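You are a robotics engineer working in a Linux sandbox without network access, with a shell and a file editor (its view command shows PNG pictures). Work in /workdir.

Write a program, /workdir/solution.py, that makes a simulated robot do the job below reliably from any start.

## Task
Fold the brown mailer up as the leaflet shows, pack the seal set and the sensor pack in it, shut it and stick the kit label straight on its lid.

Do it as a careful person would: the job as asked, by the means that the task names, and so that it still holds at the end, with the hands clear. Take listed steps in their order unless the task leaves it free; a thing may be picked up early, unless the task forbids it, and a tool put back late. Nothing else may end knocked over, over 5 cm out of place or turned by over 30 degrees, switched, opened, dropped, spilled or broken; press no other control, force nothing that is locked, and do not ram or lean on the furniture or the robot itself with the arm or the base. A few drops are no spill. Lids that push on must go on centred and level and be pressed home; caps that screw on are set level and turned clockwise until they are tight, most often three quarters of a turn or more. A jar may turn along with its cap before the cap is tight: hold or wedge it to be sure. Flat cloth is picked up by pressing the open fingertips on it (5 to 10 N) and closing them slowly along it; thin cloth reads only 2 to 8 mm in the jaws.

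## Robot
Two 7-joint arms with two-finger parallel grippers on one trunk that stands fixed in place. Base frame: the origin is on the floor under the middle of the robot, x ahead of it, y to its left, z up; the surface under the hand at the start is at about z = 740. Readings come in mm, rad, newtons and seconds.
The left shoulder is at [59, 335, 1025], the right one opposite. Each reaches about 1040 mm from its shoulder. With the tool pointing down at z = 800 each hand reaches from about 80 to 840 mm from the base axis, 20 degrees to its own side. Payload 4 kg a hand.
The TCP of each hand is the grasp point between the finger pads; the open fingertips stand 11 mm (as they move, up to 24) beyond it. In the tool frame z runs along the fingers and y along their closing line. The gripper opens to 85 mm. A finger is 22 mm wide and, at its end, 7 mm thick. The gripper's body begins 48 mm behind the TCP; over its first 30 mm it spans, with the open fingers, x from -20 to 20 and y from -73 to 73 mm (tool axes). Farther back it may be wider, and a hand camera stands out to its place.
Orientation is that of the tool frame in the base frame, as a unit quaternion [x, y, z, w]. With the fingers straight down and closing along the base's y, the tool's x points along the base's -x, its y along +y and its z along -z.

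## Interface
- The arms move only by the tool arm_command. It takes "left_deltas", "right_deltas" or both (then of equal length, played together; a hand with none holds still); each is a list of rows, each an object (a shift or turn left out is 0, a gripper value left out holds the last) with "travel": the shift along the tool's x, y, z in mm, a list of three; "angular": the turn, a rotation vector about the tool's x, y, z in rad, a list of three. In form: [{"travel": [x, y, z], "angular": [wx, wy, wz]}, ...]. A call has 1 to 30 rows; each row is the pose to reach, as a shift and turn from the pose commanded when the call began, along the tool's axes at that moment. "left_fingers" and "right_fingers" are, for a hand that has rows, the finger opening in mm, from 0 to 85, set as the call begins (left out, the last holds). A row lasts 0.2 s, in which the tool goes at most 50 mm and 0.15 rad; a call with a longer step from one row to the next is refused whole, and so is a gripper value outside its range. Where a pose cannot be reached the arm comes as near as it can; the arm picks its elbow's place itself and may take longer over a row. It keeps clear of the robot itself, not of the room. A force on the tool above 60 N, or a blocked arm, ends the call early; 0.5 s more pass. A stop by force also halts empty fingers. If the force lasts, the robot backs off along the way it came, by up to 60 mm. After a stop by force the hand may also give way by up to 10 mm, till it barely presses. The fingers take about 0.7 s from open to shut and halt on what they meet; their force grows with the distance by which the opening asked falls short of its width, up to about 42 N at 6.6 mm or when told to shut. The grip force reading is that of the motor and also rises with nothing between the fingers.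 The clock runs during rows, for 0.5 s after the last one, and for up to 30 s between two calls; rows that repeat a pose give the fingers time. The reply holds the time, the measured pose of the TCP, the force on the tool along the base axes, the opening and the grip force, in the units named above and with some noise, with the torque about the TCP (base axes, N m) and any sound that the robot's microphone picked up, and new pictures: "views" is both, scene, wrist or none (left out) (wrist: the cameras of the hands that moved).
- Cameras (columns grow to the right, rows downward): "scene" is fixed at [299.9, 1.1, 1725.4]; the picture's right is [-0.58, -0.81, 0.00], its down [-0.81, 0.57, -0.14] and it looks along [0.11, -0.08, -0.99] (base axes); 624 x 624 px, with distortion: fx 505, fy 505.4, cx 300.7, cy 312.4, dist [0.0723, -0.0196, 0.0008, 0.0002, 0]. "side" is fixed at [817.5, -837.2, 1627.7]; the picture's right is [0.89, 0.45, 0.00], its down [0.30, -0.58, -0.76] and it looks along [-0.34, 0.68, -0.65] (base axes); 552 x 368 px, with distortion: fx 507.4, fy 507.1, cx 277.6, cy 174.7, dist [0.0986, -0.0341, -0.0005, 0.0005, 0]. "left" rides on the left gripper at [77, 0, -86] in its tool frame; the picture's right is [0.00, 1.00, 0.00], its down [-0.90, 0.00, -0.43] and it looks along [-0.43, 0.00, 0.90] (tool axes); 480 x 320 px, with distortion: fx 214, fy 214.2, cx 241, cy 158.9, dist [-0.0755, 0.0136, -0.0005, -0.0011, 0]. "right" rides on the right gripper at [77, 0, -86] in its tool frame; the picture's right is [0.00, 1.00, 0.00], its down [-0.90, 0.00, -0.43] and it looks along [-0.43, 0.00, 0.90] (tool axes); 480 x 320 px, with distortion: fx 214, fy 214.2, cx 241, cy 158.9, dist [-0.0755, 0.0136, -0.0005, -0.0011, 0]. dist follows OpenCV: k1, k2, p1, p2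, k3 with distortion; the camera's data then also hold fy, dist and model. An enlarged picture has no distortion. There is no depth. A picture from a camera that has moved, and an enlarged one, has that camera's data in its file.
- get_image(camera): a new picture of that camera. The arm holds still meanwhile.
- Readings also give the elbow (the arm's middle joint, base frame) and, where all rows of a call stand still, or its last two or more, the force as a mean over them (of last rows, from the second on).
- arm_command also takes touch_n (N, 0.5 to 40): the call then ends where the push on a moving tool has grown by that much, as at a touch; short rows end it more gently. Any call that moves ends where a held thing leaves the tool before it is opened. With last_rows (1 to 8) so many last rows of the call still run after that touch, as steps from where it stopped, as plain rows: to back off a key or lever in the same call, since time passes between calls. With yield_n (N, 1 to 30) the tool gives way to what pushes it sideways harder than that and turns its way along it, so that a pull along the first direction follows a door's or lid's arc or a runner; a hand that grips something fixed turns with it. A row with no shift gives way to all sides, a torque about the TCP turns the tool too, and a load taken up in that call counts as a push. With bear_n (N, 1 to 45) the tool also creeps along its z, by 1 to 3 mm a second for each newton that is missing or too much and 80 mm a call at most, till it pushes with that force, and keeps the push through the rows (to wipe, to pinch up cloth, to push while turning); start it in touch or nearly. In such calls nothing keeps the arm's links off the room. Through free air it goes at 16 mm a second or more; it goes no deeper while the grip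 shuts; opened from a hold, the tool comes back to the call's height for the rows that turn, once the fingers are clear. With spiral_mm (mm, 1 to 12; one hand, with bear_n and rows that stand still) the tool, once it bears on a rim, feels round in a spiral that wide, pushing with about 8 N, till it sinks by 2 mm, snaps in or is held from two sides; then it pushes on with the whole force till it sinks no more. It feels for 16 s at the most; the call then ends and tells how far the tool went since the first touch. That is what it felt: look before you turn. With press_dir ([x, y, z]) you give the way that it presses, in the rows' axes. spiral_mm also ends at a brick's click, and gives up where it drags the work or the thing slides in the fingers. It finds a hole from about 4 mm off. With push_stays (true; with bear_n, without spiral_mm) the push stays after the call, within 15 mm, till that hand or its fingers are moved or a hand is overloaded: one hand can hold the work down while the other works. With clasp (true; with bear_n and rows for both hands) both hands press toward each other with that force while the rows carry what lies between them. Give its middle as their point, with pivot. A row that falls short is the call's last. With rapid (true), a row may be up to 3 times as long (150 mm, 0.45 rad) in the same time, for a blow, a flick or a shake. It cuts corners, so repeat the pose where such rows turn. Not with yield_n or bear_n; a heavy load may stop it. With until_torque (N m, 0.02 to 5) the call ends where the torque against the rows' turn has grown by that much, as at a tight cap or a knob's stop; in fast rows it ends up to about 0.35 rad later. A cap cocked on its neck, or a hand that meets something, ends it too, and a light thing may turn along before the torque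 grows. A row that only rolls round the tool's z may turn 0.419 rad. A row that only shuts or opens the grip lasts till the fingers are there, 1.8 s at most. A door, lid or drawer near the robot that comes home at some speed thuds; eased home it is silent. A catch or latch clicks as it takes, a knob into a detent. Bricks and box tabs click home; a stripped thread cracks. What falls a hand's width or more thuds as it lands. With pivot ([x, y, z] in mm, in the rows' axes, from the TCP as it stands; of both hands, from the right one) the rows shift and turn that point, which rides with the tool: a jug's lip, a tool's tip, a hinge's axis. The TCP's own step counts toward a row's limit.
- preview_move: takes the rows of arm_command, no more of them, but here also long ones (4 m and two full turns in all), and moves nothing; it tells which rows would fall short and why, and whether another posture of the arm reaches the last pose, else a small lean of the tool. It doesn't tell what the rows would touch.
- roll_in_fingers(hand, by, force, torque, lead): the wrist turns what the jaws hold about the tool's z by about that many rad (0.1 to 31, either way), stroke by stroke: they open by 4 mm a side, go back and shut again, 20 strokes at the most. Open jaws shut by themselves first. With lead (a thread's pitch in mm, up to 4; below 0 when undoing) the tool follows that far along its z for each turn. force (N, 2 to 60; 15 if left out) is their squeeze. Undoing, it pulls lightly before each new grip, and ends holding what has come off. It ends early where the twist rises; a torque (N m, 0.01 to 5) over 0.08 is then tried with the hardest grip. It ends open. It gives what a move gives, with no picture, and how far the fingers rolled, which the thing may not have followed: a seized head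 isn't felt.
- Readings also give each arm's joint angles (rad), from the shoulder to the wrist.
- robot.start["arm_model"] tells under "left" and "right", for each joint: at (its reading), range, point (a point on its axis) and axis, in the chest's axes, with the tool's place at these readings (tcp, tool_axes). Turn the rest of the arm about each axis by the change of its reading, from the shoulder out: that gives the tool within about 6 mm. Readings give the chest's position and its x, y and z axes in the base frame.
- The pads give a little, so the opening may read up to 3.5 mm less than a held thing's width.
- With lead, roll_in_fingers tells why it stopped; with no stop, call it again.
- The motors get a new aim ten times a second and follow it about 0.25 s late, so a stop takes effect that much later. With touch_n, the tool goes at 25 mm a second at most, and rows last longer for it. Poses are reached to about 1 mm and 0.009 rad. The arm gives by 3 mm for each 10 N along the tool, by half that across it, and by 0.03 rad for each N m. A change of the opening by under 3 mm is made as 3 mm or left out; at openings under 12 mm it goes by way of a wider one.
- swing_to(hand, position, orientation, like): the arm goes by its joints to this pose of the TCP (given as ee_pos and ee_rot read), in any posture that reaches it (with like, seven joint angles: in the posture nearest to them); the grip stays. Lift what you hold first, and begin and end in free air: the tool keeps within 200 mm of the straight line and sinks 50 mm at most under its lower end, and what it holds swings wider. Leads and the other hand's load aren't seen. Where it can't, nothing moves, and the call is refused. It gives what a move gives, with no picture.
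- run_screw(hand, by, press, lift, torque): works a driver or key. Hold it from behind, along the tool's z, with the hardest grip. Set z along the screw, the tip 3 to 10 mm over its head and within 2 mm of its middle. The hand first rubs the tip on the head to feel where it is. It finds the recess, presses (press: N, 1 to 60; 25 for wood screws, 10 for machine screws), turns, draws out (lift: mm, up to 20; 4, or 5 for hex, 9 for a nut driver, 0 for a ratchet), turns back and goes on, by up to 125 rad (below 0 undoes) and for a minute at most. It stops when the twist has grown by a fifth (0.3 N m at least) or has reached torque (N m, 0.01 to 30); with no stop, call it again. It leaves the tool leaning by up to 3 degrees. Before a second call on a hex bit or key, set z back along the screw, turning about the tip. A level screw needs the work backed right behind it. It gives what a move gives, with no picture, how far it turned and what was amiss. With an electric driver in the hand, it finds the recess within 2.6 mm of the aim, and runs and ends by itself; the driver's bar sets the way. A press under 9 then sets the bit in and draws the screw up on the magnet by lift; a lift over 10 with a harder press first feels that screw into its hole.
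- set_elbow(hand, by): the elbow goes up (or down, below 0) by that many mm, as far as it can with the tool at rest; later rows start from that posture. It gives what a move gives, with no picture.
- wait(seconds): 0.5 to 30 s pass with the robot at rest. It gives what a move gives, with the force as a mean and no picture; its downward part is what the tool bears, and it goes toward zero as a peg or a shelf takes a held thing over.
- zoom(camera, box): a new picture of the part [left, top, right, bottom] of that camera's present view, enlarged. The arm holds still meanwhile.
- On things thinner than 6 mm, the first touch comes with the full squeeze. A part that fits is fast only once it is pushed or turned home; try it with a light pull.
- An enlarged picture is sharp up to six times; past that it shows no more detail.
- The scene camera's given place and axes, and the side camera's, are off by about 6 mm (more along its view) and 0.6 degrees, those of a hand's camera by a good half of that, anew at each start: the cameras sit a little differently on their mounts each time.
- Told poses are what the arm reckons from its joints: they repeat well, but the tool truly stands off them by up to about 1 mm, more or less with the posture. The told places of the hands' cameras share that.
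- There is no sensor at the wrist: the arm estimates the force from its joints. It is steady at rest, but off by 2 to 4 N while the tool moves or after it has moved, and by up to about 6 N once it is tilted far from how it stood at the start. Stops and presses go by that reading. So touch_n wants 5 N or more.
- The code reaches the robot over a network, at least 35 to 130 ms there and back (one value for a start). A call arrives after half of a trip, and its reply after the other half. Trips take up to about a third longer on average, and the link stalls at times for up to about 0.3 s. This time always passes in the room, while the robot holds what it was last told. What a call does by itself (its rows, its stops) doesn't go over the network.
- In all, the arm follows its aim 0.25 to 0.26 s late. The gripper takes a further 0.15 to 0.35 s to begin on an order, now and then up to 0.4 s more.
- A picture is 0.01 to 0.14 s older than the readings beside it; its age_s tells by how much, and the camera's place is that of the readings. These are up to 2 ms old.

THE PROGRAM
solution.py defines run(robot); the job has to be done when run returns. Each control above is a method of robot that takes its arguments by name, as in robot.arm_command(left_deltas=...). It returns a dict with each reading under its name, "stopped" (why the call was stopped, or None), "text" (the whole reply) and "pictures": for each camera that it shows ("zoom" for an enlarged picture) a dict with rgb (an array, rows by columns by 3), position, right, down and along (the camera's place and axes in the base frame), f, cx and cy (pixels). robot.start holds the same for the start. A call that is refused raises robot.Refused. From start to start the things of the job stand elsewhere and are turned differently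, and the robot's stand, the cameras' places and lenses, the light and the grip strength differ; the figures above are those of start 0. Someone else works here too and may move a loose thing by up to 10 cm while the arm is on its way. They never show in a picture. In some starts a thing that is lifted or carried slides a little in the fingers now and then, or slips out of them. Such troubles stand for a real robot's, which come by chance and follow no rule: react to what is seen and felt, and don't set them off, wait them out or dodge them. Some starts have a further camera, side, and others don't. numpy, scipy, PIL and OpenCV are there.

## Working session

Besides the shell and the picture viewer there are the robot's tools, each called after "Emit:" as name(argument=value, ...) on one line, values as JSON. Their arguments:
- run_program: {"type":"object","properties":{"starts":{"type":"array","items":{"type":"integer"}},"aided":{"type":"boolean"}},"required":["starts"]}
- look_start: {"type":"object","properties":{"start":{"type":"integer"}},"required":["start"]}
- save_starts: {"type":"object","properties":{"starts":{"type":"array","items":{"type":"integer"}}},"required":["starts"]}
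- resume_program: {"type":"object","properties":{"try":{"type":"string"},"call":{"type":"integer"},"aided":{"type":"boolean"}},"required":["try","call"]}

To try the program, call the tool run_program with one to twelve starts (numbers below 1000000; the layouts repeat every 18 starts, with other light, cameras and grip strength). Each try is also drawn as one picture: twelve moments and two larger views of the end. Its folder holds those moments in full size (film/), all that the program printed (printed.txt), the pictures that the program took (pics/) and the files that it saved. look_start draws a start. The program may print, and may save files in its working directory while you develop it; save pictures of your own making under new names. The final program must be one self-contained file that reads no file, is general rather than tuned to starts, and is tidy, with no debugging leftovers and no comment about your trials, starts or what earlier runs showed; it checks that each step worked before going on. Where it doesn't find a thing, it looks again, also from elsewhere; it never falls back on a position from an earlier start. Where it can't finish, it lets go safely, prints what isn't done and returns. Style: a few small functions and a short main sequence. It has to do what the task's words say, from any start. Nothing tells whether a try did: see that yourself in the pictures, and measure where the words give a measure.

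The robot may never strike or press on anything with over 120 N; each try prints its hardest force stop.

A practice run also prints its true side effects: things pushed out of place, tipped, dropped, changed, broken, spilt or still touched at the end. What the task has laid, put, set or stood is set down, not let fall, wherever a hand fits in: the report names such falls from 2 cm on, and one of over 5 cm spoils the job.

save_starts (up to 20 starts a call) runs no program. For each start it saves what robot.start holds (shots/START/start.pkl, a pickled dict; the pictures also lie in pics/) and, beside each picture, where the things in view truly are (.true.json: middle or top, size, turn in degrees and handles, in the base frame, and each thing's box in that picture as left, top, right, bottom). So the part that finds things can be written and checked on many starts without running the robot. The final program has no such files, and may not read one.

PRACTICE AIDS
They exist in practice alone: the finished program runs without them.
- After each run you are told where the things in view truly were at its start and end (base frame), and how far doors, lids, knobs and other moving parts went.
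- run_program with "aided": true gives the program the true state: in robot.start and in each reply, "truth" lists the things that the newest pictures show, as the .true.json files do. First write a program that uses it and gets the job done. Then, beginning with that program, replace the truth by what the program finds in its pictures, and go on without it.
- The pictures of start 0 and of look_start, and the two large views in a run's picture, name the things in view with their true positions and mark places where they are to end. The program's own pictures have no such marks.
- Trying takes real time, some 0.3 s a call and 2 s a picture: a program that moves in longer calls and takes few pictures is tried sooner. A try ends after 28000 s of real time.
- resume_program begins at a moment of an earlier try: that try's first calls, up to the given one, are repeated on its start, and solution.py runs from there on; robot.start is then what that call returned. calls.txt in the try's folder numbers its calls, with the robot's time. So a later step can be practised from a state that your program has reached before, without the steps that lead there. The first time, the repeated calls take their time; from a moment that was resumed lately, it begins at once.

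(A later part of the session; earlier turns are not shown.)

```bash
cd /workdir/dev; cat p/d_arms.py p/e_room.py p/f_walls.py
```

```text
# ---------------------------------------------------------------- moving

class Arms:
    """Moves both hands through absolute poses, each a position and the tool's axes."""

    def __init__(self, robot):
        self.robot, self.reply, self.clicked = robot, robot.start, False
        self.aim = {side: self.pose(side) for side in NAME}

    def read(self, side, what):
        return np.array(self.reply[f"{NAME[side]}_{what}"], float)

    def pose(self, side):
        return self.read(side, "ee_pos"), Rotation.from_quat(self.read(side, "ee_rot")).as_matrix()

    def tip(self, side, finger=None):
        """The middle of the fingertips, or the inner tip edge of the finger in that direction."""
        position, axes = self.pose(side)
        opening = max(float(self.read(side, "grip_width")), 0)
        across = 0 if finger is None else np.sign(axes[:, 1] @ finger) * opening / 2
        return position + axes @ vec(0, across, finger_reach(opening))

    def rows(self, side, poses, step):
        """The way through the poses, cut into rows."""
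        rows, (p0, r0) = [], self.aim[side]
        for p, r in poses if isinstance(poses, list) else [poses]:
            swing = Rotation.from_matrix(r0.T @ r).as_rotvec()
            count = int(np.ceil(max(np.linalg.norm(p - p0) / step, np.linalg.norm(swing) / 0.13, 1e-6)))
            for share in np.arange(1, count + 1) / count:
                rows.append((p0 + share * (p - p0), r0 @ Rotation.from_rotvec(share * swing).as_matrix()))
            p0, r0 = p, r
        return rows

    def deltas(self, side, rows):
        p0, r0 = self.aim[side]
        return [{"travel": (r0.T @ (p - p0)).tolist(), "angular": Rotation.from_matrix(r0.T @ r).as_rotvec().tolist()}
                for p, r in rows]

    def move(self, paths, step=35, fingers=None, carrying=False, **options):
        """Plays {side: pose or list of poses}, with fingers as {side: opening}. False if it ended
        early. Unless it is carrying something, card that slips from the jaws doesn't end it."""
        rows = {side: self.rows(side, poses, step) for side, poses in paths.items()}
        count = max(map(len, rows.values()))
        rows = {side: path + path[-1:] * (count - len(path)) for side, path in rows.items()}
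        call = {NAME[side] + "_deltas": self.deltas(side, path[:30]) for side, path in rows.items()}
        call.update({NAME[side] + "_fingers": float(opening) for side, opening in (fingers or {}).items()})
        self.reply = self.robot.arm_command(**call, **options)
        self.clicked |= "click" in self.reply["text"]
        short = self.reply["stopped"] or "out of reach" in self.reply["text"]
        for side, path in rows.items():
            self.aim[side] = self.pose(side) if short or "bear_n" in options else path[:30][-1]
        if self.reply["stopped"]:
            self.aim = {side: self.pose(side) for side in NAME}
            if re.search("passed its limit|blocked", self.reply["text"]):
                raise Bumped("a hand ran into something")
        slipped = re.search(r"in row (\d+).*held thing left", self.reply["text"])
        if slipped and not carrying:
            done = min(int(slipped[1]), count - 1)
        elif short or count <= 30:
            return not short
        else:
            done = 30
        return self.move({side: path[done:] for side, path in rows.items()}, step, None, carrying, **options)

    def grip(self, side, opening, rows=5):
        """Sets the jaws with the hand at rest; returns the width that they come to."""
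        self.move({side: [self.aim[side]] * rows}, fingers={side: opening})
        return float(self.read(side, "grip_width"))

    def bear(self, side, force):
        """Presses straight down and stays so."""
        down = self.aim[side][1].T @ -UP
        self.move({side: [self.aim[side]] * 8}, bear_n=force, push_stays=True, press_dir=down.tolist())

    def rise(self, by, *sides):
        self.move({side: (self.aim[side][0] + by * UP, self.aim[side][1]) for side in sides})

    def swing(self, side, pose):
        """Goes to a pose in the posture that leaves the wrist most room."""
        position, orientation = pose[0].tolist(), Rotation.from_matrix(pose[1]).as_quat().tolist()
        self.reply = self.robot.swing_to(hand=NAME[side], position=position, orientation=orientation,
                                         like=[0, 0.4, 0, 1.7, 0, 1.1, 0])
        self.aim[side] = self.pose(side) if self.reply["stopped"] else pose

    def relax(self, poses, **options):
        """Shifts the hands as they are turned, then swings them. A wrist that has got bent
        the wrong way is straightened first."""
        self.move({side: (pose[0], self.aim[side][1]) for side, pose in poses.items()}, **options)
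        for side, pose in poses.items():
            try:
                self.swing(side, pose)
            except self.robot.Refused:
                straight = MIDDLE.pose(vec(side * 330, 130, 380), attitude(side, 0, 0, -55))
                self.move({side: straight})
                self.swing(side, straight)
                self.swing(side, pose)


def spare_reach(side, pose):
    """How far the wrist is, for a pose, from being too near to its shoulder or too far."""
    distance = np.linalg.norm(pose[0] - 310 * pose[1][:, 2] - (59, -335 * side, 1025))
    return min(distance - 250, 730 - distance)


def park(arms, box, *sides):
    """Takes hands, or both, out of the way beside the mailer, where their cameras see it."""
    arms.relax({side: box.pose(vec(side * 260, 0, 200), attitude(side, 0, 20)) for side in sides or NAME})


def get_ready(arms):
    """Both hands high beside the work, with their cameras looking back at it."""
    poses = {side: MIDDLE.pose(vec(side * 290, -30, 290), attitude(side)) for side in NAME}
    arms.relax(poses, fingers={LEFT: 0, RIGHT: 0})


def let_go(arms):
    """Sets down a pack that is held, opens both hands and lifts them clear."""
    for side in NAME:
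        width, (position, axes) = float(arms.read(side, "grip_width")), arms.aim[side]
        with suppress(Bumped):
            if width > 30 and arms.read(side, "grip_force") > 15:
                arms.move({side: (position - (arms.tip(side)[2] - TABLE) * UP, axes)}, step=5, touch_n=10)
            arms.grip(side, min(width + 25, 85))
    with suppress(Bumped):
        arms.rise(130, LEFT, RIGHT)


def insist(what, step, arms, *arguments):
    """Repeats a step until it tells that it has worked."""
    for _ in range(8):
        try:
            if step(arms, *arguments):
                return
        except (Bumped, arms.robot.Refused):
            let_go(arms)
            get_ready(arms)
    raise Failed(f"could not {what}")


# ---------------------------------------------------------------- making room

def find_blank(eyes, picture):
    """The frame of the flat mailer, or None."""
    view, blank = eyes.lay(picture, MIDDLE.origin, 650), mailer_shape({})
    box = fit([view], "card", view.search("card", "card", blank, range(0, 360, 5)), lambda _: blank)[0]
    return box if view.share("card", box, blank) > 0.4 and view.share("table", box, blank) < 0.1 else None


def survey(arms, eyes):
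    """Looks from three places, calibrates the cameras and returns the mailer and the pictures."""
    for _ in range(3):
        pictures = []
        for u, heading in ((170, 90), (250, 45), (330, 0)):
            arms.move({side: MIDDLE.pose(vec(side * u, -30, 250), attitude(side, heading)) for side in NAME})
            arms.move(arms.aim)
            pictures += [eyes.take(camera) for camera in eyes.errors]
        first, box = find_blank(eyes, pictures[0]), find_blank(eyes, pictures[-3])
        if box and (first is None or first.distance(box) < 15):
            close = [picture for picture in pictures if picture["camera"] != "scene"]
            if eyes.calibrate(close + [eyes.take("scene", box.world(60 * V), 260)], box):
                return Mailer(eyes, box), pictures
    raise Failed("could not find the mailer")


def look_around(arms, eyes, thing, side):
    """Finds a thing wherever it is, looking from one place after another."""
    for u, v, heading, back in ((330, 20, 0, -20), (450, 80, 30, 0), (330, -30, 30, 0), (450, -130, 30, 0),
                                (200, 60, 30, 0)):
        arms.move({side: [MIDDLE.pose(vec(side * u, v, 280), attitude(side, heading, 0, back))] * 2})
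        place = eyes.find(thing, [eyes.take("scene"), eyes.take(NAME[side])], MIDDLE, 650)
        if place:
            return place
    raise Failed(f"could not find the {thing.name}")


class Table:
    """A map of what is not free table. The mailer and the packs, which will be moved, are left out."""

    def __init__(self, eyes, pictures, movable, label):
        views = [eyes.lay(picture, MIDDLE.origin, 650) for picture in pictures]
        self.view = views[0]
        self.view.eye = MIDDLE.world(1e6 * UP)
        free = np.max([view.seen["table"] for view in views] + [self.view.cover(*one, 15) for one in movable], 0)
        self.taken = cv2.morphologyEx(np.float32(free < 0.5), cv2.MORPH_OPEN, np.ones((5, 5)))
        self.take(label, [DISPENSER])

    def take(self, frame, bodies, margin=0):
        self.taken = np.maximum(self.taken, self.view.cover(frame, bodies, margin))

    def room(self, x_best, y_best, x_least, *areas):
        """The nearest place, square to the robot, at which these areas lie on free table."""
        bodies = [slab([(u, v) for u in area[:2] for v in area[2:]], 0, 0) for area in areas]
        blocked = cv2.filter2D(self.taken, -1, self.view.paint(MIDDLE, bodies)) * self.view.cell ** 2
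        x, y = self.view.corner[:, None, None] + np.indices(blocked.shape)[::-1] * self.view.cell
        best = np.argmin(blocked / 4 + np.hypot(x - x_best, y - y_best) + 4 * np.maximum(x_least - x, 0))
        return Frame(x.flat[best], y.flat[best])


# Where the mailer is to lie for each part of the job: the x and y that suit the arms best, the least x,
# and the areas (from u to u, from v to v) that the card covers or the hands sweep low over.
FLAT = (-225, 225, -62, 62), (-140, 140, -62, 200), (-85, 85, 0, 272)
PLACES = {"turn": (405, 100, 330, (-160, 160, -170, 290), (-230, 230, -100, 220)),
          "front": (405, 100, 330, *FLAT, (-140, 140, -145, 0)),
          "back": (405, 100, 310, *FLAT, (-85, 85, 0, 302), (0, 300, -50, 50)),
          "ears": (405, 100, 385, (-230, 330, -62, 190)),
          "side": (440, 100, 425, (-230, 330, -62, 110)),
          "box": (455, 0, 440, (-225, 175, -62, 110)),
          "lid": (435, 100, 425, (-150, 285, -62, 187))}


def drag(arms, mailer, goal):
    """Slides the mailer to a place with the fingertips of both hands, stroke by stroke."""
    pivot, spread = (0 * V, 160) if mailer.folds else (45 * V, 88)
    tools = {side: attitude(side, 0, 8) for side in NAME}
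    for _ in range(14):
        box = mailer.look()
        by = wrap(goal.yaw - box.yaw)
        if box.distance(goal) < 9 and abs(by) < 3:
            return True
        by, shift = np.clip(1.3 * by, -60, 60), 1.25 * (goal.world(pivot) - box.world(pivot))
        heading = box.yaw + by / 2 if mailer.folds else -90

        def hand(side, share, z):
            frame = Frame(*(box.world(pivot) + min(1.5 * share, 1) * shift)[:2], heading + by * (share - 0.5))
            return frame.pose(vec(side * spread, 0, z + lowest(tools[side])), tools[side])

        def follow(*moments, **options):
            return arms.move({side: [hand(side, *moment) for moment in moments] for side in NAME}, **options)
        follow((0, 130), (0, 30), fingers={LEFT: 0, RIGHT: 0})
        if mailer.look().distance(box) < 15:
            stroke = [(share, -2) for share in steps(0, 1, 0.08)]
            if follow((0, 10), (0, 5), (0, 1), *stroke, (1, 1), (1, 5), step=12):
                mailer.frame = Frame(*(box.world(pivot) + 0.7 * shift)[:2], box.yaw + 0.7 * by).shifted(-pivot)
        arms.rise(120, LEFT, RIGHT)
        park(arms, Frame(440, np.clip(mailer.frame.y, -60, 130)))
    raise Failed("could not bring the mailer to its place")


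def hand_side(place):
    """Of a pack's two frames, the one that suits the left wrist."""
    return Frame(place.x, place.y, wrap(place.yaw + 60, 180) - 60)


def over_pack(place, pack, z, lean):
    """The left hand with its jaws across a pack and its fingertips at a height."""
    return place.pose(z * UP, attitude(LEFT, 0, 0, lean), pack.width)


def close_in(arms, eyes, pack, place, lean):
    """Brings the left hand over a pack, following it if it has moved. Returns where it lies, or None."""
    for _ in range(3):
        aim = hand_side(place)
        arms.move({LEFT: [over_pack(aim, pack, z, lean) for z in (150, 80, 80)]}, fingers={LEFT: pack.width + 25})
        place = eyes.find(pack, [eyes.take("left")], aim, 150)
        if place and place.distance(aim) < 25 and abs(wrap(place.yaw - aim.yaw, 180)) < 15:
            return Frame(place.x, place.y, aim.yaw + wrap(place.yaw - aim.yaw, 180))
        arms.rise(70, LEFT)
        if place is None:
            break
    return None


def pick(arms, eyes, pack, place, lean, depth):
    """Grips a pack across its width with the left hand, with the fingertips at this height.
    Returns where it lay, or None if it wasn't caught."""
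    place = close_in(arms, eyes, pack, place, lean)
    if place is None:
        return None
    at = lambda z: over_pack(place, pack, z, lean)
    arms.move({LEFT: [at(80), at(32)]}, step=20)
    astride_it = arms.move({LEFT: at(depth)}, step=5, touch_n=12)
    if astride_it and abs(arms.grip(LEFT, pack.width - 5, 6) - pack.width + 1) < 3:
        return place
    arms.grip(LEFT, pack.width + 25)
    arms.move({LEFT: at(150)})
    return None


def set_aside(arms, eyes, pack, spot):
    """Tells whether a pack lies square at a spot beside the work; if not, carries it there, low over the table."""
    place = hand_side(look_around(arms, eyes, pack, LEFT))
    if place.distance(spot) < 25 and abs(wrap(place.yaw - spot.yaw, 180)) < 15:
        return True
    reach = lambda frame, lean: spare_reach(LEFT, over_pack(frame, pack, 10, lean))
    lean = max((0, -12, 12, -24, 24), key=lambda lean: min(reach(place, lean), reach(spot, lean), 60))
    depth = 4 + 11 * abs(sin(lean))
    place = pick(arms, eyes, pack, place, lean, depth)
    if place:
        way = [over_pack(frame, pack, depth + z, lean) for frame, z in ((place, 36), (spot, 36), (spot, 12))]
        if arms.move({LEFT: way}, step=22, carrying=True):
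            arms.move({LEFT: over_pack(spot, pack, depth, lean)}, step=5, carrying=True, touch_n=12)
        arms.grip(LEFT, pack.width + 20, 4)
        arms.rise(130, LEFT)
    return False


def make_room(arms, eyes):
    """Plans where to work and moves the packs out of the way. Returns the mailer and the places."""
    mailer, pictures = survey(arms, eyes)
    find = lambda thing, side: eyes.find(thing, pictures[-6:], MIDDLE, 650) or look_around(arms, eyes, thing, side)
    packs = {pack: find(pack, LEFT) for pack in (SEAL_SET, SENSOR_PACK)}
    box, blank, label = mailer.look(), mailer_shape({}), find(LABEL, RIGHT)
    table = Table(eyes, pictures, [(box, blank)] + [(packs[pack], pack.bodies) for pack in packs], label)
    places = {name: table.room(*needs) for name, needs in PLACES.items()}
    if abs(wrap(box.yaw + 90)) < 50:
        places["turn"] = places["front"]
    for place in (box, *places.values()):
        table.take(place, [slab(rectangle(215, 260, -110), 0, 0)], 10)
    for pack, other in ((SEAL_SET, SENSOR_PACK), (SENSOR_PACK, SEAL_SET)):
        spare = table.taken
        table.take(packs[other], other.bodies)
        packs[pack] = table.room(540, 380, 510, (-70, 70, -60, 60))
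        table.taken = spare
        insist(f"set the {pack.name} aside", set_aside, arms, eyes, pack, packs[pack])
    return mailer, dict(places, label=label)


# ---------------------------------------------------------------- folding the walls

FRONT, BACK = -1, 1
END = {FRONT: "front", BACK: "back"}


def hold_down(arms, mailer, side, point, tool, opening=0):
    """Pins the mailer to the table with one hand."""
    at = lambda z: mailer.frame.pose(point + (z + lowest(tool, opening)) * UP, tool, opening)
    arms.move({side: [at(110), at(30)]}, fingers={side: opening})
    mailer.look()
    arms.move({side: [at(30), at(CARD + 0.5)]}, step=10)
    arms.bear(side, 30)


def hold_side(arms, mailer, side):
    """Pins the mailer by one of its flat sides."""
    hold_down(arms, mailer, side, side * 168 * U, attitude(side, 90, 16), 75)


def withdraw(arms, mailer, *sides):
    arms.rise(110, *sides)
    park(arms, mailer.frame, *sides)


def lift_edge(arms, box, side, tool, opening, edge, outward, length, bite, angle):
    """Bites into a flat panel's edge with one fingertip and swings it up about its crease."""
    at = lambda point: box.pose(point, tool, opening, outward)
    edge = edge + (7 * abs(tool[2, 1]) - 2) * UP
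    arms.move({side: [at(edge + 10 * outward + 70 * UP), at(edge + 10 * outward + 5 * UP)]}, fingers={side: opening})
    arms.move({side: [at(edge + 9 * outward), at(edge - bite * outward)]}, step=3)
    felt = (box.local(arms.tip(side, box.axes @ outward)) - edge) @ outward
    hinge = edge + (felt - length) * outward
    clear = arc(hinge, outward, length + 22, angle - 8)
    angles = np.r_[steps(0, 400 / length, 100 / length), steps(600 / length, angle, 4)]
    arms.move({side: [at(arc(hinge, outward, length - 0.75 * bite, a)) for a in angles]})
    arms.move({side: [at(clear), at(clear + 25 * UP)]})


def fold_front(arms, mailer, place):
    """Folds the front wall far over, so that it springs back upright."""
    drag(arms, mailer, place)
    hold_down(arms, mailer, LEFT, vec(5, 24, 0), attitude(LEFT, 0, 25, 10))
    if mailer.folds.get("front", 0) < 15:
        arms.move({RIGHT: mailer.frame.pose(vec(70, -100, 110), attitude(RIGHT, 90))})
        lift_edge(arms, mailer.frame, RIGHT, attitude(RIGHT, 90, 0, -8), 44, vec(30, -107.6, 0), -V, 56, 15, 72)
        mailer.expect(33, "front")
    box, hinge = mailer.look(), vec(50, -51.5, CARD / 2)
    at = lambda point, lean=-8: box.pose(point, attitude(RIGHT, 90, 10, lean))
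    over = [at(arc(hinge, -V, np.interp(a, (20, 90), (48, 44)), a), np.interp(a, (70, 150), (-8, -25)))
            for a in steps(20, 170, 7)]
    arms.move({RIGHT: [at(vec(50, -124, 85)), at(vec(50, -122, 9))]}, fingers={RIGHT: 0})
    arms.move({RIGHT: [at(vec(50, -108, 9))] + over}, step=8)
    arms.move({RIGHT: over[:4:-2] + [at(vec(50, -95, 100))]})
    withdraw(arms, mailer, LEFT, RIGHT)
    mailer.expect(82, "front")
    mailer.expect(-35, "left front ear", "right front ear")
    mailer.look("front", hands=NAME)
    return mailer.folds["front"] > 65


def lift_back(arms, mailer):
    """Lifts the back wall, with the lid and the tuck, a little way by the tuck's edge."""
    box = mailer.frame
    arms.move({LEFT: box.pose(vec(-40, 180, 130), attitude(LEFT, 90))}, fingers={LEFT: 60})
    lift_edge(arms, box, LEFT, attitude(LEFT, 90, 0, 6), 60, vec(20, 258, 0), V, 206.5, 10, 90)
    arms.move({LEFT: box.pose(vec(-200, 130, 220), attitude(LEFT, 90, 15))})
    mailer.look("back", hands=[LEFT])
    return mailer.folds["back"] > 15


def push_back_over(arms, box):
    """Gets behind the lifted lid and pushes it over, working down to the back wall."""
    def at(angle, radius):
        point = arc(vec(20, 48.5, CARD / 2), V, radius, angle) + np.interp(angle, (100, 150), (10, 0)) * V
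        return box.pose(point, attitude(LEFT, 90, 0, np.interp(angle, (35, 95), (0, 25))))
    over = [at(a, np.interp(a, (95, 105, 115, 130), (186, 150, 100, 58))) for a in steps(15, 174, 3)]
    arms.move({LEFT: [at(60, 240), at(35, 235), at(15, 222)]}, fingers={LEFT: 0})
    arms.move({LEFT: over + over[-1:] * 2}, step=15)
    arms.move({LEFT: over[:14:-2] + [at(65, 240), box.pose(vec(-190, 110, 220), attitude(LEFT, 45, 25))]})


def fold_back(arms, mailer, place):
    """Folds the back wall far over, so that it springs back upright."""
    drag(arms, mailer, place)
    hold_side(arms, mailer, RIGHT)
    if mailer.folds.get("back", 0) > 15 or any(lift_back(arms, mailer) for _ in range(3)):
        push_back_over(arms, mailer.frame)
        mailer.expect(86, "back")
        mailer.expect(10, "lid")
        mailer.expect(-25, "left back ear", "right back ear")
    withdraw(arms, mailer, RIGHT)
    park(arms, mailer.frame, LEFT)
    mailer.look("back", hands=NAME)
    return mailer.folds["back"] > 70


def fold_ear(arms, box, side, end):
    """Sweeps an ear inward and presses it to its wall, so that it springs back square."""
    def at(u, inside, z=14):
        out = 50 if end == BACK else np.interp(u, (62, 112), (50, 35))
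        back = np.interp(inside, (-50, 0), (8, 0)) if end == BACK else np.interp(inside, (-20, 30), (15, 0))
        return box.pose(vec(side * u, end * (51.5 - inside), z), attitude(side, 0, out, back))

    def press(inside, lean):
        return box.pose(vec(side * 60, end * (51.5 - inside), 14), attitude(side, 0, 50, -end * lean))
    middle = 52 + 6 * end
    arms.move({side: [at(180, -60, 120), at(145, -60, 46), at(112, -60)]}, fingers={side: 0})
    arms.move({side: [at(112, 0), at(108, 26), at(85, 32), at(62, 32), press(22, 10), press(13, 15)]}, step=10)
    arms.move({side: [press(24, 8), at(62, 34), at(62, middle, 20), at(135, middle, 80), at(180, 52, 120)]})


def fold_ears(arms, mailer, place, side):
    """Folds both ears of one side in, while the other hand pins the other side."""
    drag(arms, mailer, place)
    hold_side(arms, mailer, -side)
    ears = [f"{NAME[side]} {name} ear" for name in END.values()]
    for end, ear in zip(END, ears):
        if mailer.folds[ear] < 50:
            fold_ear(arms, mailer.look(), side, end)
            mailer.expect(87, ear)
    withdraw(arms, mailer, LEFT, RIGHT)
    mailer.look("front", "back", "lid", *ears, hands=NAME)
    return min(mailer.folds[ear] for ear in ears) >= 50


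def square_walls(arms, mailer, place):
    """Pushes the front and back walls, which folding the ears has bent outward, upright again."""
    drag(arms, mailer, place)
    hold_side(arms, mailer, RIGHT)
    for end, angle in ((BACK, 82), (FRONT, 90)):
        box, wall = mailer.look(), 65 + 42 / np.tan(np.radians(angle))
        at = lambda u, gap, z: box.pose(vec(-u, end * (wall + gap), z), attitude(LEFT, 0, 48, 10))
        way_in = [at(175, 45, 110), at(135, 45, 60), at(70, 45, 42)]
        arms.move({LEFT: way_in}, fingers={LEFT: 0})
        arms.move({LEFT: at(70, 0, 42)}, step=8)
        arms.move({LEFT: way_in[::-1]})
    withdraw(arms, mailer, LEFT, RIGHT)
    mailer.look("front", "back", hands=NAME)
    return min(mailer.folds["front"], mailer.folds["back"]) > 72


# ---------------------------------------------------------------- rolling the sides

def grip_front(arms, mailer, place, side):
    """Takes the mailer by its front wall, slides it to a place and holds it there."""
    tool = attitude(side, 90, 20)
    at = lambda frame, u, z: frame.pose(vec(side * u, -51.5, z), tool)
    box = mailer.look()
    arms.move({side: [box.pose(vec(side * 150, -80, 130), tool), at(box, 65, 100)]}, fingers={side: 50})
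    box = mailer.look()
    arms.move({side: [at(box, 65, 100), at(box, 48, 70), at(box, 34, 30)]}, step=15)
    arms.grip(side, 0.5, 6)
    arms.move({side: [at(place, 34, 30)] + [at(place, 34, 26)] * 2}, step=12)
    mailer.frame = place


def free_front(arms, box, side):
    tool = attitude(side, 90, 20)
    arms.move({side: [(arms.aim[side][0] + 3 * UP, arms.aim[side][1])] * 4}, fingers={side: 30})
    arms.move({side: [box.pose(vec(side * 50, -55, 75), tool), box.pose(vec(side * 150, -80, 130), tool)]})
    park(arms, box, side)


def bring(arms, mailer, place):
    """Returns the frame of the open mailer, after sliding it to its place if it isn't there."""
    box = mailer.look(hands=NAME)
    if box.distance(place) > 25 or abs(wrap(box.yaw - place.yaw)) > 8:
        side = RIGHT if box.y + place.y > 0 else LEFT
        grip_front(arms, mailer, place, side)
        free_front(arms, place, side)
        mailer.look(hands=NAME)
    return mailer.frame


def beside(box, side, s, z, opening, finger, out, back):
    """Puts the outer finger (1) or the inner one (-1) at s outside the side wall's crease."""
    point = vec(side * (88 + s), -18, z + CARD / 2)
    return box.pose(point, attitude(side, 0, out, back), opening, finger * side * U)


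def curl_side(arms, mailer, side):
    """Lifts a flat side by its edge, pinches the inner wall and pulls the outer one upright by it."""
    box, name = mailer.look(held=True), NAME[side]
    at = lambda s, z, opening, out=14, back=0: beside(box, side, s, z, opening, 1, out, back)

    def raised(angle, opening=CARD):
        inner = np.interp(angle, (8, 90), (76, 102))
        s, z = 61 * cos(angle) + 22 * cos(inner) + 1.5, 61 * sin(angle) + 22 * sin(inner)
        return at(s, z, opening, 90 - inner, -18)
    arms.move({side: box.pose(vec(side * 200, -26, 110), attitude(side, 0, 14))})
    lift_edge(arms, box, side, attitude(side, 0, 8), 44, vec(side * 206.5, -25, 0), side * U, 60, 8, 40)
    arms.move({side: [at(128, 40, 46), at(126, 2, 46)]}, fingers={side: 46})
    arms.move({side: [at(52 + 61.5 * cos(a), max(61.5 * sin(a) - 19, 1.5), 46) for a in steps(15, 75, 5)]}, step=6)
    for opening in (24, 0.5):
        arms.move({side: [raised(8, opening)] * 5}, fingers={side: opening})
    arms.move({side: [raised(a) for a in steps(8, 92, 5)]}, step=8)
    arms.move({side: [raised(80)]}, step=8)
    arms.grip(side, 24, 4)
    arms.move({side: [at(45, 100, 24, 14, -18), at(60, 130, 24, 14, -12)]}, step=15)
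    park(arms, box, side)
    mailer.expect(45, f"{name} outer")
    mailer.expect(15, f"{name} top", f"{name} inner")
    mailer.look(f"{name} outer", hands=[side], held=True)
    return mailer.folds[f"{name} outer"] > 25


def over_wall(box, side, v, z, back, opening):
    """Jaws astride a side wall."""
    return box.pose(vec(side * min(84.6, 93 - opening / 2), v, z), attitude(side, 0, 0, back), opening)


def press_tab(arms, box, side):
    """Squeezes the inner wall to the outer one and presses on their top with the palm, till the tab clicks."""
    at = lambda z, opening=9: {side: [over_wall(box, side, 22, z, -40, opening)] * 3}
    arms.move(at(22))
    arms.grip(side, 8.5)
    with suppress(Bumped):
        for z in (16, 10, 5, *steps(2, -15, 2.5)):
            if not arms.move(at(z)) or arms.clicked or arms.read(side, "force")[2] > 52:
                break
    arms.move(at(22))
    arms.move(at(22, 20), fingers={side: 20})
    return arms.clicked


def lock_side(arms, mailer, side):
    """Tips the inner wall over the ears and locks it."""
    box, arms.clicked = mailer.frame, False
    push = lambda s, z, out=15, opening=47, back=-17: beside(box, side, s, z, opening, -1, out, back)
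    arms.move({side: [push(98, 125, back=-5), push(98, 66, back=-5)]}, fingers={side: 47})
    over = [push(45, 78, back=-12), push(0, 88), push(-25, 82), push(-38, 68), push(-41, 55), push(-42, 44, 0)]
    arms.move({side: over}, step=8)
    for opening, z in ((35, 37), (22, 30)):
        arms.move({side: [push(1.5 - opening, z, 0, opening)] * 4}, fingers={side: opening})
    if arms.read(side, "grip_width") > 32:
        arms.grip(side, 70)
        arms.rise(90, side)
        return False
    arms.move({side: [over_wall(box, side, -5, 32, -25, 20), over_wall(box, side, 22, 30, -40, 20)]}, step=10)
    locked = any(press_tab(arms, box, side) for _ in range(3))
    clear = box.pose(vec(side * 85, 0, 130), attitude(side, 0, 6, -25))
    arms.move({side: [over_wall(box, side, 10, 75, -30, 9), clear]})
    return locked


def lean_lid_back(arms, box, side):
    """Bends the lid back a little, out of the way of the other side and of the packs."""
    at = lambda v: box.pose(vec(side * 60, v, 130), attitude(side, 0, 10, -35))
    arms.move({side: [at(0), at(74), at(74), at(0)]}, fingers={side: 0}, step=12)


def roll_side(arms, mailer, place, side):
    """Rolls a side over the ears and locks it, while the other hand holds the front wall."""
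    name = NAME[side]
    grip_front(arms, mailer, place, -side)
    raised = mailer.folds.get(f"{name} outer", 0) > 25 or any(curl_side(arms, mailer, side) for _ in range(3))
    locked = raised and lock_side(arms, mailer, side)
    if locked:
        lean_lid_back(arms, mailer.frame, side)
        mailer.folds.update({f"{name} outer": 90, f"{name} top": 81, f"{name} inner": 98}, lid=0)
        mailer.expect(89, "front", "back", f"{name} front ear", f"{name} back ear")
    park(arms, mailer.frame, side)
    free_front(arms, mailer.frame, -side)
    mailer.look(*[] if locked else [f"{name} outer"], hands=NAME)
    return locked
```

```bash
cd /workdir/dev; cat p/g_pack.py p/h_lid.py p/i_label.py p/z_run.py
```

```text
# ---------------------------------------------------------------- packing

def inside(box, place):
    """Whether a place is within the mailer's walls, as seen from above."""
    return bool(np.all(abs(box.local(place.origin)[:2]) < (80, 50)))


def see_inside(arms, mailer, pack):
    """The frame of a pack in the mailer, or None."""
    box = mailer.look(hands=NAME)
    arms.move({LEFT: [box.pose(vec(0, -35, 150), attitude(LEFT, 0, 0, -28))] * 2})
    place = mailer.eyes.find(pack, [mailer.eyes.take("left")], box, 110)
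    park(arms, box, LEFT)
    return place if place and inside(box, place) else None


def rake(arms, box, side, out, start, *way):
    """Presses the fingertips on a pack and slides it along a way, given in u and v."""
    tool = attitude(side, 0, out, -28)
    at = lambda u, v, z: box.pose(vec(u, v + 10, z + lowest(tool)), tool)
    arms.move({side: [at(*start, 130), at(*start, 60)]}, fingers={side: 0})
    arms.move({side: at(*start, 10)}, step=5, touch_n=7)
    z, down = box.local(arms.tip(side))[2] - lowest(tool), (box.axes @ tool).T @ -UP
    way = [at(*point, z) for point in (start, *way) for _ in range(3)]
    arms.move({side: way}, step=5, bear_n=8, press_dir=down.tolist())
    arms.move({side: (arms.aim[side][0] + box.axes @ vec(0, -25, 110), arms.aim[side][1])})
    park(arms, box, side)


def shift_inside(arms, mailer, place):
    """Slides a pack that lies badly in the mailer to the back of its half, while the other hand pins the far wall."""
    u, v, _ = mailer.frame.local(place.origin)
    side = LEFT if u < 0 else RIGHT
    hold_down(arms, mailer, -side, vec(-side * 77, -10, 57), attitude(-side, 90, 35))
    rake(arms, mailer.frame, side, -8, (u, v), (side * 30, v), (side * 30, 18))
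    withdraw(arms, mailer, -side)


def lies_well(box, pack, place):
    """Whether a pack lies in one half, clear of where the lid's wings and tuck will come down."""
    u, v, _ = box.local(place.world(pack.bodies[0])).T
    return abs(u.mean()) > 22 and abs(u).max() < 62 and v.min() > -44


def lay_in(arms, mailer, pack, place, out):
    """Lays a pack in the mailer's free half, so far from the middle, with the hand tilted away from the wall."""
    place = pick(arms, mailer.eyes, pack, place, -28, 9)
    if place is None:
        return
    tool, tilt = attitude(LEFT, 0, 0, -28), turn(V, -16 * mailer.free_half)
    carry = lambda *point, frame=None: (frame or mailer.frame).pose(vec(*point), tool, pack.width)
    floor = vec(mailer.free_half * out, 0, CARD + pack.width / 2 * sin(16))
    put = lambda z, v: mailer.frame.pose(floor + v * V + tilt @ UP * (9 + z), tilt @ tool, pack.width)
    if arms.move({LEFT: [carry(0, 0, 45, frame=place), carry(-205, 25, 45)]}, step=22, carrying=True):
        mailer.look(hands=[RIGHT])
        way = [carry(-160, -4, 82), carry(-60, -4, 82), put(66, -4), put(55, -2)]
        if arms.move({LEFT: way}, step=22, carrying=True):
            arms.move({LEFT: [put(30, 0), put(0, 3)]}, step=5, carrying=True, touch_n=12)
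    arms.grip(LEFT, pack.width + 7, 4)
    position, axes = arms.aim[LEFT]
    arms.move({LEFT: [(position + mailer.frame.axes @ tilt @ by, axes) for by in (vec(0, -5, 25), vec(0, -25, 90))]})
    park(arms, mailer.frame, LEFT)


def pack_in(arms, mailer, station, pack, out):
    """Brings a pack into the mailer from wherever it lies or has fallen. Tells whether it is in."""
    box, place = bring(arms, mailer, station), look_around(arms, mailer.eyes, pack, LEFT)
    u, v, _ = box.local(place.origin)
    if not inside(box, place):
        if -165 < u < 0 and abs(v) < 110:
            rake(arms, box, LEFT, 15, (u, v), (-210, v))
            place = look_around(arms, mailer.eyes, pack, LEFT)
        lay_in(arms, mailer, pack, place, out)
    for _ in range(3):
        place = see_inside(arms, mailer, pack)
        if place is None:
            return False
        mailer.free_half = LEFT if mailer.frame.local(place.origin)[0] >= 0 else RIGHT
        if lies_well(mailer.frame, pack, place):
            break
        shift_inside(arms, mailer, place)
    return True


# ---------------------------------------------------------------- shutting the lid

HINGE = vec(0, 51.5, 58.5)
LID = 99.7


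def slope(angle):
    """Toward the front wall and up by an angle."""
    return arc(0, -V, 1, angle)


def corner(tool, toward):
    """From the middle of the shut fingertips to their corner that leads in a direction."""
    return tool @ (np.sign(toward @ tool) * (11, 7, 0))


def astride(box, side, u, up, ahead, opening):
    """Jaws on either side of the raised lid, with the front finger's tip so far ahead of it."""
    point = HINGE + side * u * U + up * slope(85) + ahead * slope(-5)
    return box.pose(point, attitude(side, 90, 58, -5), opening, -V)


def free_wing(arms, box, side):
    arms.move({side: [astride(box, side, 55, 60, 58, 70)] * 5}, fingers={side: 70})
    arms.move({side: [astride(box, side, 110, 95, 58, 70), astride(box, side, 160, 130, 58, 70)]})


def pinch_wing(arms, box, side):
    """Sweeps a wing forward and pinches it flat to the lid, so that it springs back square.
    Tells whether the jaws hold both."""
    at = lambda beyond, up, ahead: astride(box, side, 77 + beyond, up, ahead, 50)
    for _ in range(3):
        arms.move({side: [at(85, 100, 25), at(85, 90, -30), at(18, 58, -30)]}, fingers={side: 50})
        arms.move({side: [at(18, 58, 10), at(14, 58, 22), at(0, 58, 28), at(-18, 58, 26), at(-30, 58, 20)]}, step=10)
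        arms.move({side: [astride(box, side, 52, 57, 2, 3)] * 6}, fingers={side: 0.5})
        if 4.5 < arms.read(side, "grip_width") < 15:
            return True
        free_wing(arms, box, side)
    return False


def bend_tuck(arms, box):
    """Pushes the tuck forward over the top of the raised lid."""
    crease, tool = HINGE + LID * slope(85) + 25 * U, attitude(RIGHT, 0, 45)
    at = lambda a, radius=34: box.pose(crease + radius * slope(85 - a) - corner(tool, slope(-5 - a)), tool)
    way_in = [box.pose(vec(130, 60, 230), tool), box.pose(vec(100, 80, 215), tool), at(-25)]
    arms.move({RIGHT: way_in}, fingers={RIGHT: 0})
    arms.move({RIGHT: [at(a) for a in steps(-25, 120, 10)]}, step=12)
    arms.move({RIGHT: [at(100), at(70, 40), at(45, 50), box.pose(vec(80, 60, 230), tool)]})


def grip_lid(arms, mailer):
    """Takes the raised lid between the left hand's jaws; tells whether it is in them."""
    arms.move({LEFT: astride(mailer.frame, LEFT, 160, 130, 30, 60)}, fingers={LEFT: 60})
    box = mailer.look("lid", hands=[RIGHT])
    ahead = 80 * sin(mailer.folds["back"] + mailer.folds["lid"] - 95)
    way_in = [astride(box, LEFT, u, up, ahead + 30, 60) for u, up in ((160, 130), (42, 80))]
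    arms.move({LEFT: way_in}, step=20)
    arms.move({LEFT: [astride(box, LEFT, 42, 80, ahead + 1.5, 3)] * 6}, fingers={LEFT: 0.5})
    if arms.read(LEFT, "grip_width") > 1.5:
        return True
    arms.grip(LEFT, 60)
    arms.move({LEFT: way_in[::-1]})
    return False


def fold_lid(arms, mailer, place):
    """Slides the mailer to a place by its lid, and folds the lid's wings and tuck forward."""
    if not grip_lid(arms, mailer):
        return False
    arms.move({LEFT: astride(place, LEFT, 42, 80, 1.5, 3)}, step=8)
    arms.move({RIGHT: astride(place, RIGHT, 160, 130, 30, 60)})
    right = pinch_wing(arms, place, RIGHT)
    arms.grip(LEFT, 50, 4)
    both = right and pinch_wing(arms, place, LEFT)
    free_wing(arms, place, RIGHT)
    if both:
        bend_tuck(arms, place)
        mailer.expect(103, "left wing", "right wing")
        mailer.expect(56, "tuck")
    free_wing(arms, place, LEFT)
    park(arms, place)
    mailer.frame = place
    mailer.look("tuck", hands=NAME)
    return both and mailer.folds["tuck"] > 42


def shut_lid(arms, mailer, place):
    """The left hand lowers the lid by its hinge while the right steers the tuck in behind the front wall."""
    def clamp(lid, behind=0, above=0):
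        lean = 12.3 + 0.93 * lid
        return box.pose(vec(6, 49.5 + 3.8 * sin(lean) + behind, 51 + above), attitude(LEFT, 90, 20, lean), 60, V)

    def tuck(lid, bend, radius, gap=0, lean=-17):
        tool, normal = attitude(RIGHT, 0, 22, lean), slope(lid - bend + 90)
        point = HINGE + LID * slope(lid) + radius * slope(lid - bend) + (CARD / 2 + gap) * normal
        return box.pose(point - corner(tool, V - UP), tool)
    box = bring(arms, mailer, place)
    arms.move({RIGHT: [box.pose(vec(160, 20, 230), attitude(RIGHT, 30, 25)), tuck(80, 55, 13, 50, 0)],
               LEFT: box.pose(vec(-190, 110, 170), attitude(LEFT, 90, 25, 25))}, fingers={RIGHT: 0, LEFT: 60})
    arms.move({RIGHT: [tuck(a, 55, 13, np.interp(a, (55, 80), (0, 10)), 0) for a in steps(80, 34, 4)]}, step=10)
    arms.move({LEFT: [clamp(36, 50, 50), clamp(36, 25, 10)]})
    arms.move({LEFT: clamp(37)}, step=8)
    arms.move({RIGHT: [tuck(40, 50, 13, 10, 0), tuck(40, 50, 36, 10)]})
    arms.move({RIGHT: [tuck(41, a, np.interp(a, (60, 120), (36, 33))) for a in steps(50, 123, 8)]}, step=8)
    for lid, bend, radius in ((30, 123, 33), (22, 114, 29)):
        arms.move({LEFT: [clamp(lid - 3)] * 2, RIGHT: tuck(lid, bend, radius)}, step=5)
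    arms.move({RIGHT: tuck(22, 114, 25, 20)}, step=5)
    for lid in (10, 3, -3):
        arms.move({LEFT: [clamp(lid)] * 2}, step=5)
    arms.move({RIGHT: box.pose(vec(160, -50, 160), attitude(RIGHT, 0, 22)),
               LEFT: [clamp(5, 8), clamp(5, 20, 100)]})
    park(arms, box)
    mailer.expect(90, "lid", "tuck")
    mailer.look("lid", hands=NAME)
    return mailer.folds["lid"] > 86


# ---------------------------------------------------------------- the label

def see_label(arms, eyes, label):
    """Where exactly the label is, seen from close above where it was, or else looked for anew."""
    for _ in range(4):
        arms.move({RIGHT: [label.pose(vec(0, -15, 170), attitude(RIGHT))] * 2}, fingers={RIGHT: 30})
        found = eyes.find(LABEL, [eyes.take("right")], label, 150)
        if found and found.distance(label) < 20:
            return found
        label = found or look_around(arms, eyes, LABEL, RIGHT)
    raise Failed("could not find the kit label")


def take_label(arms, label):
    """Pinches the label's free corner from the side and peels it off. Returns the hand's angle to it."""
    grip = label.shifted(vec(14, -23, 0), -np.clip(wrap(label.yaw + 85), 0, 16))
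    at = lambda *by: grip.pose(LABEL.top * UP + by, attitude(RIGHT, 0, 82))
    arms.move({RIGHT: [grip.pose(vec(60, -30, 180), attitude(RIGHT, 0, 40)), at(50, -10, 50), at(42, 0, 0)]})
    arms.move({RIGHT: at(0, 0, 0)}, step=12)
    arms.grip(RIGHT, 0, 6)
    peel = lambda v, z: at(*grip.axes.T @ label.axes @ vec(0, v, z))
    arms.move({RIGHT: peel(-8, 8)}, step=4, carrying=True)
    arms.move({RIGHT: peel(-50, 40)}, step=8, carrying=True)
    arms.move({RIGHT: peel(-50, 85)}, carrying=True)
    return grip.yaw - label.yaw


def on_lid(frame, u, v, z, opening=0):
    """The left hand with its fingertips flat to the shut lid, so far above it."""
    return frame.pose(vec(u, v, 57.5 + v / 40 + z), attitude(LEFT, 90, 0, -1.5), opening)


def see_on_lid(eyes, thing, box):
    """The frame of the label on the lid, or None."""
    label = eyes.find(thing, [eyes.take("scene", box.world(59 * UP), 130), eyes.take("left")], box, 110)
    if label is None or not inside(box, label):
        return None
    return Frame(label.x, label.y, box.yaw + wrap(label.yaw - box.yaw, 180))


def lay_label(arms, eyes, goal, skew):
    """Rests the label's far edge on the lid and shifts it till it lies square. Then pins it there and
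    slides the lower finger out from under it."""
    hand, tool = goal, turn(V, -25) @ turn(UP, skew) @ attitude(RIGHT, 0, 90)
    at = lambda u, z: hand.pose(vec(11 + u, -22, 57 + z), tool)
    on = lambda u, z: on_lid(goal, u, 0, z, 44)
    arms.move({RIGHT: at(-1, 60), LEFT: on(-107, 80)}, fingers={LEFT: 44}, carrying=True)
    for _ in range(5):
        arms.move({RIGHT: [at(-1, 19), at(0, 13), at(0, 13)]}, step=8)
        seen = see_on_lid(eyes, HELD_LABEL, goal)
        if seen is None or (abs(seen.yaw - goal.yaw) < 1 and seen.distance(goal) < 4):
            break
        hand = goal.shifted(seen.local(hand.origin), hand.yaw - seen.yaw)
    arms.move({LEFT: on(-24, 25)}, step=8)
    arms.move({LEFT: [on(-24, z) for z in (8, 4, 2, 0, -2, -4, -7)]}, step=6)
    arms.move({RIGHT: [at(0, 17)] * 5, LEFT: on(-24, -7)}, fingers={RIGHT: 13})
    arms.move({RIGHT: at(34, 17), LEFT: on(-24, -7)}, step=4)
    arms.move({RIGHT: at(110, 110), LEFT: [on(-24, 10)] * 2})
    arms.rise(60, LEFT)


def label_on_lid(arms, mailer):
    """Takes the hands away and returns the frame of the label on the lid, or None."""
    park(arms, mailer.frame)
    return see_on_lid(mailer.eyes, STUCK_LABEL, mailer.look(hands=NAME))


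def bring_label(arms, mailer, dispenser):
    """Takes the label from the dispenser and lays it across the lid, to the right of the middle.
    It is aimed a little clockwise, since it turns back as the finger slides out."""
    skew = take_label(arms, see_label(arms, mailer.eyes, dispenser))
    near = mailer.look().shifted(vec(31, -23, 0), skew).pose(vec(120, 0, 170), attitude(RIGHT, 0, 82))
    arms.move({RIGHT: near}, step=22, carrying=True)
    lay_label(arms, mailer.eyes, mailer.look(hands=[LEFT]).shifted(19 * U, -1), skew)
    return label_on_lid(arms, mailer)


def stick_label(arms, mailer, dispenser):
    """Lays the label on the lid, pats it down all over and checks that it sits straight."""
    label = label_on_lid(arms, mailer) or bring_label(arms, mailer, dispenser)
    if label is None:
        return False
    arms.move({LEFT: [on_lid(label, -15, 0, 60), on_lid(label, -15, 0, 10)]}, fingers={LEFT: 0})
    pat = (8, 4, 2, 0, -2, -4, -4, -4, 8)
    for u in (-15, 1, 17):
        arms.move({LEFT: [on_lid(label, u, v, z) for v in (0, 14, 28, -14, -28) for z in pat]})
    arms.rise(60, LEFT)
    label = label_on_lid(arms, mailer)
    if label and abs(label.yaw - mailer.frame.yaw) > 5:
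        raise Failed("the label is on the lid but not straight")
    return label is not None


# ---------------------------------------------------------------- the job

# What is done, by which step, at which of the planned places, and with what.
JOB = (("turn the mailer square", drag, "turn"),
       ("fold the front wall", fold_front, "front"),
       ("fold the back wall", fold_back, "back"),
       ("fold the right ears in", fold_ears, "ears", RIGHT),
       ("fold the left ears in", fold_ears, "ears", LEFT),
       ("set the walls upright", square_walls, "ears"),
       ("lock the right side", roll_side, "side", RIGHT),
       ("lock the left side", roll_side, "box", LEFT),
       ("pack the seal set", pack_in, "box", SEAL_SET, 29),
       ("pack the sensor pack", pack_in, "box", SENSOR_PACK, 39),
       ("fold the lid's flaps", fold_lid, "lid"),
       ("shut the lid", shut_lid, "lid"),
       ("stick the label on", stick_label, "label"))


def run(robot):
    arms, undone = Arms(robot), [what for what, *_ in JOB]
    try:
        get_ready(arms)
        mailer, places = make_room(arms, Eyes(robot))
        for what, step, place, *details in JOB:
            insist(what, step, arms, mailer, places[place], *details)
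            undone.remove(what)
    except (Failed, robot.Refused) as trouble:
        print(f"Stopped: {trouble}. Not done: {', '.join(undone)}.")
        let_go(arms)
```

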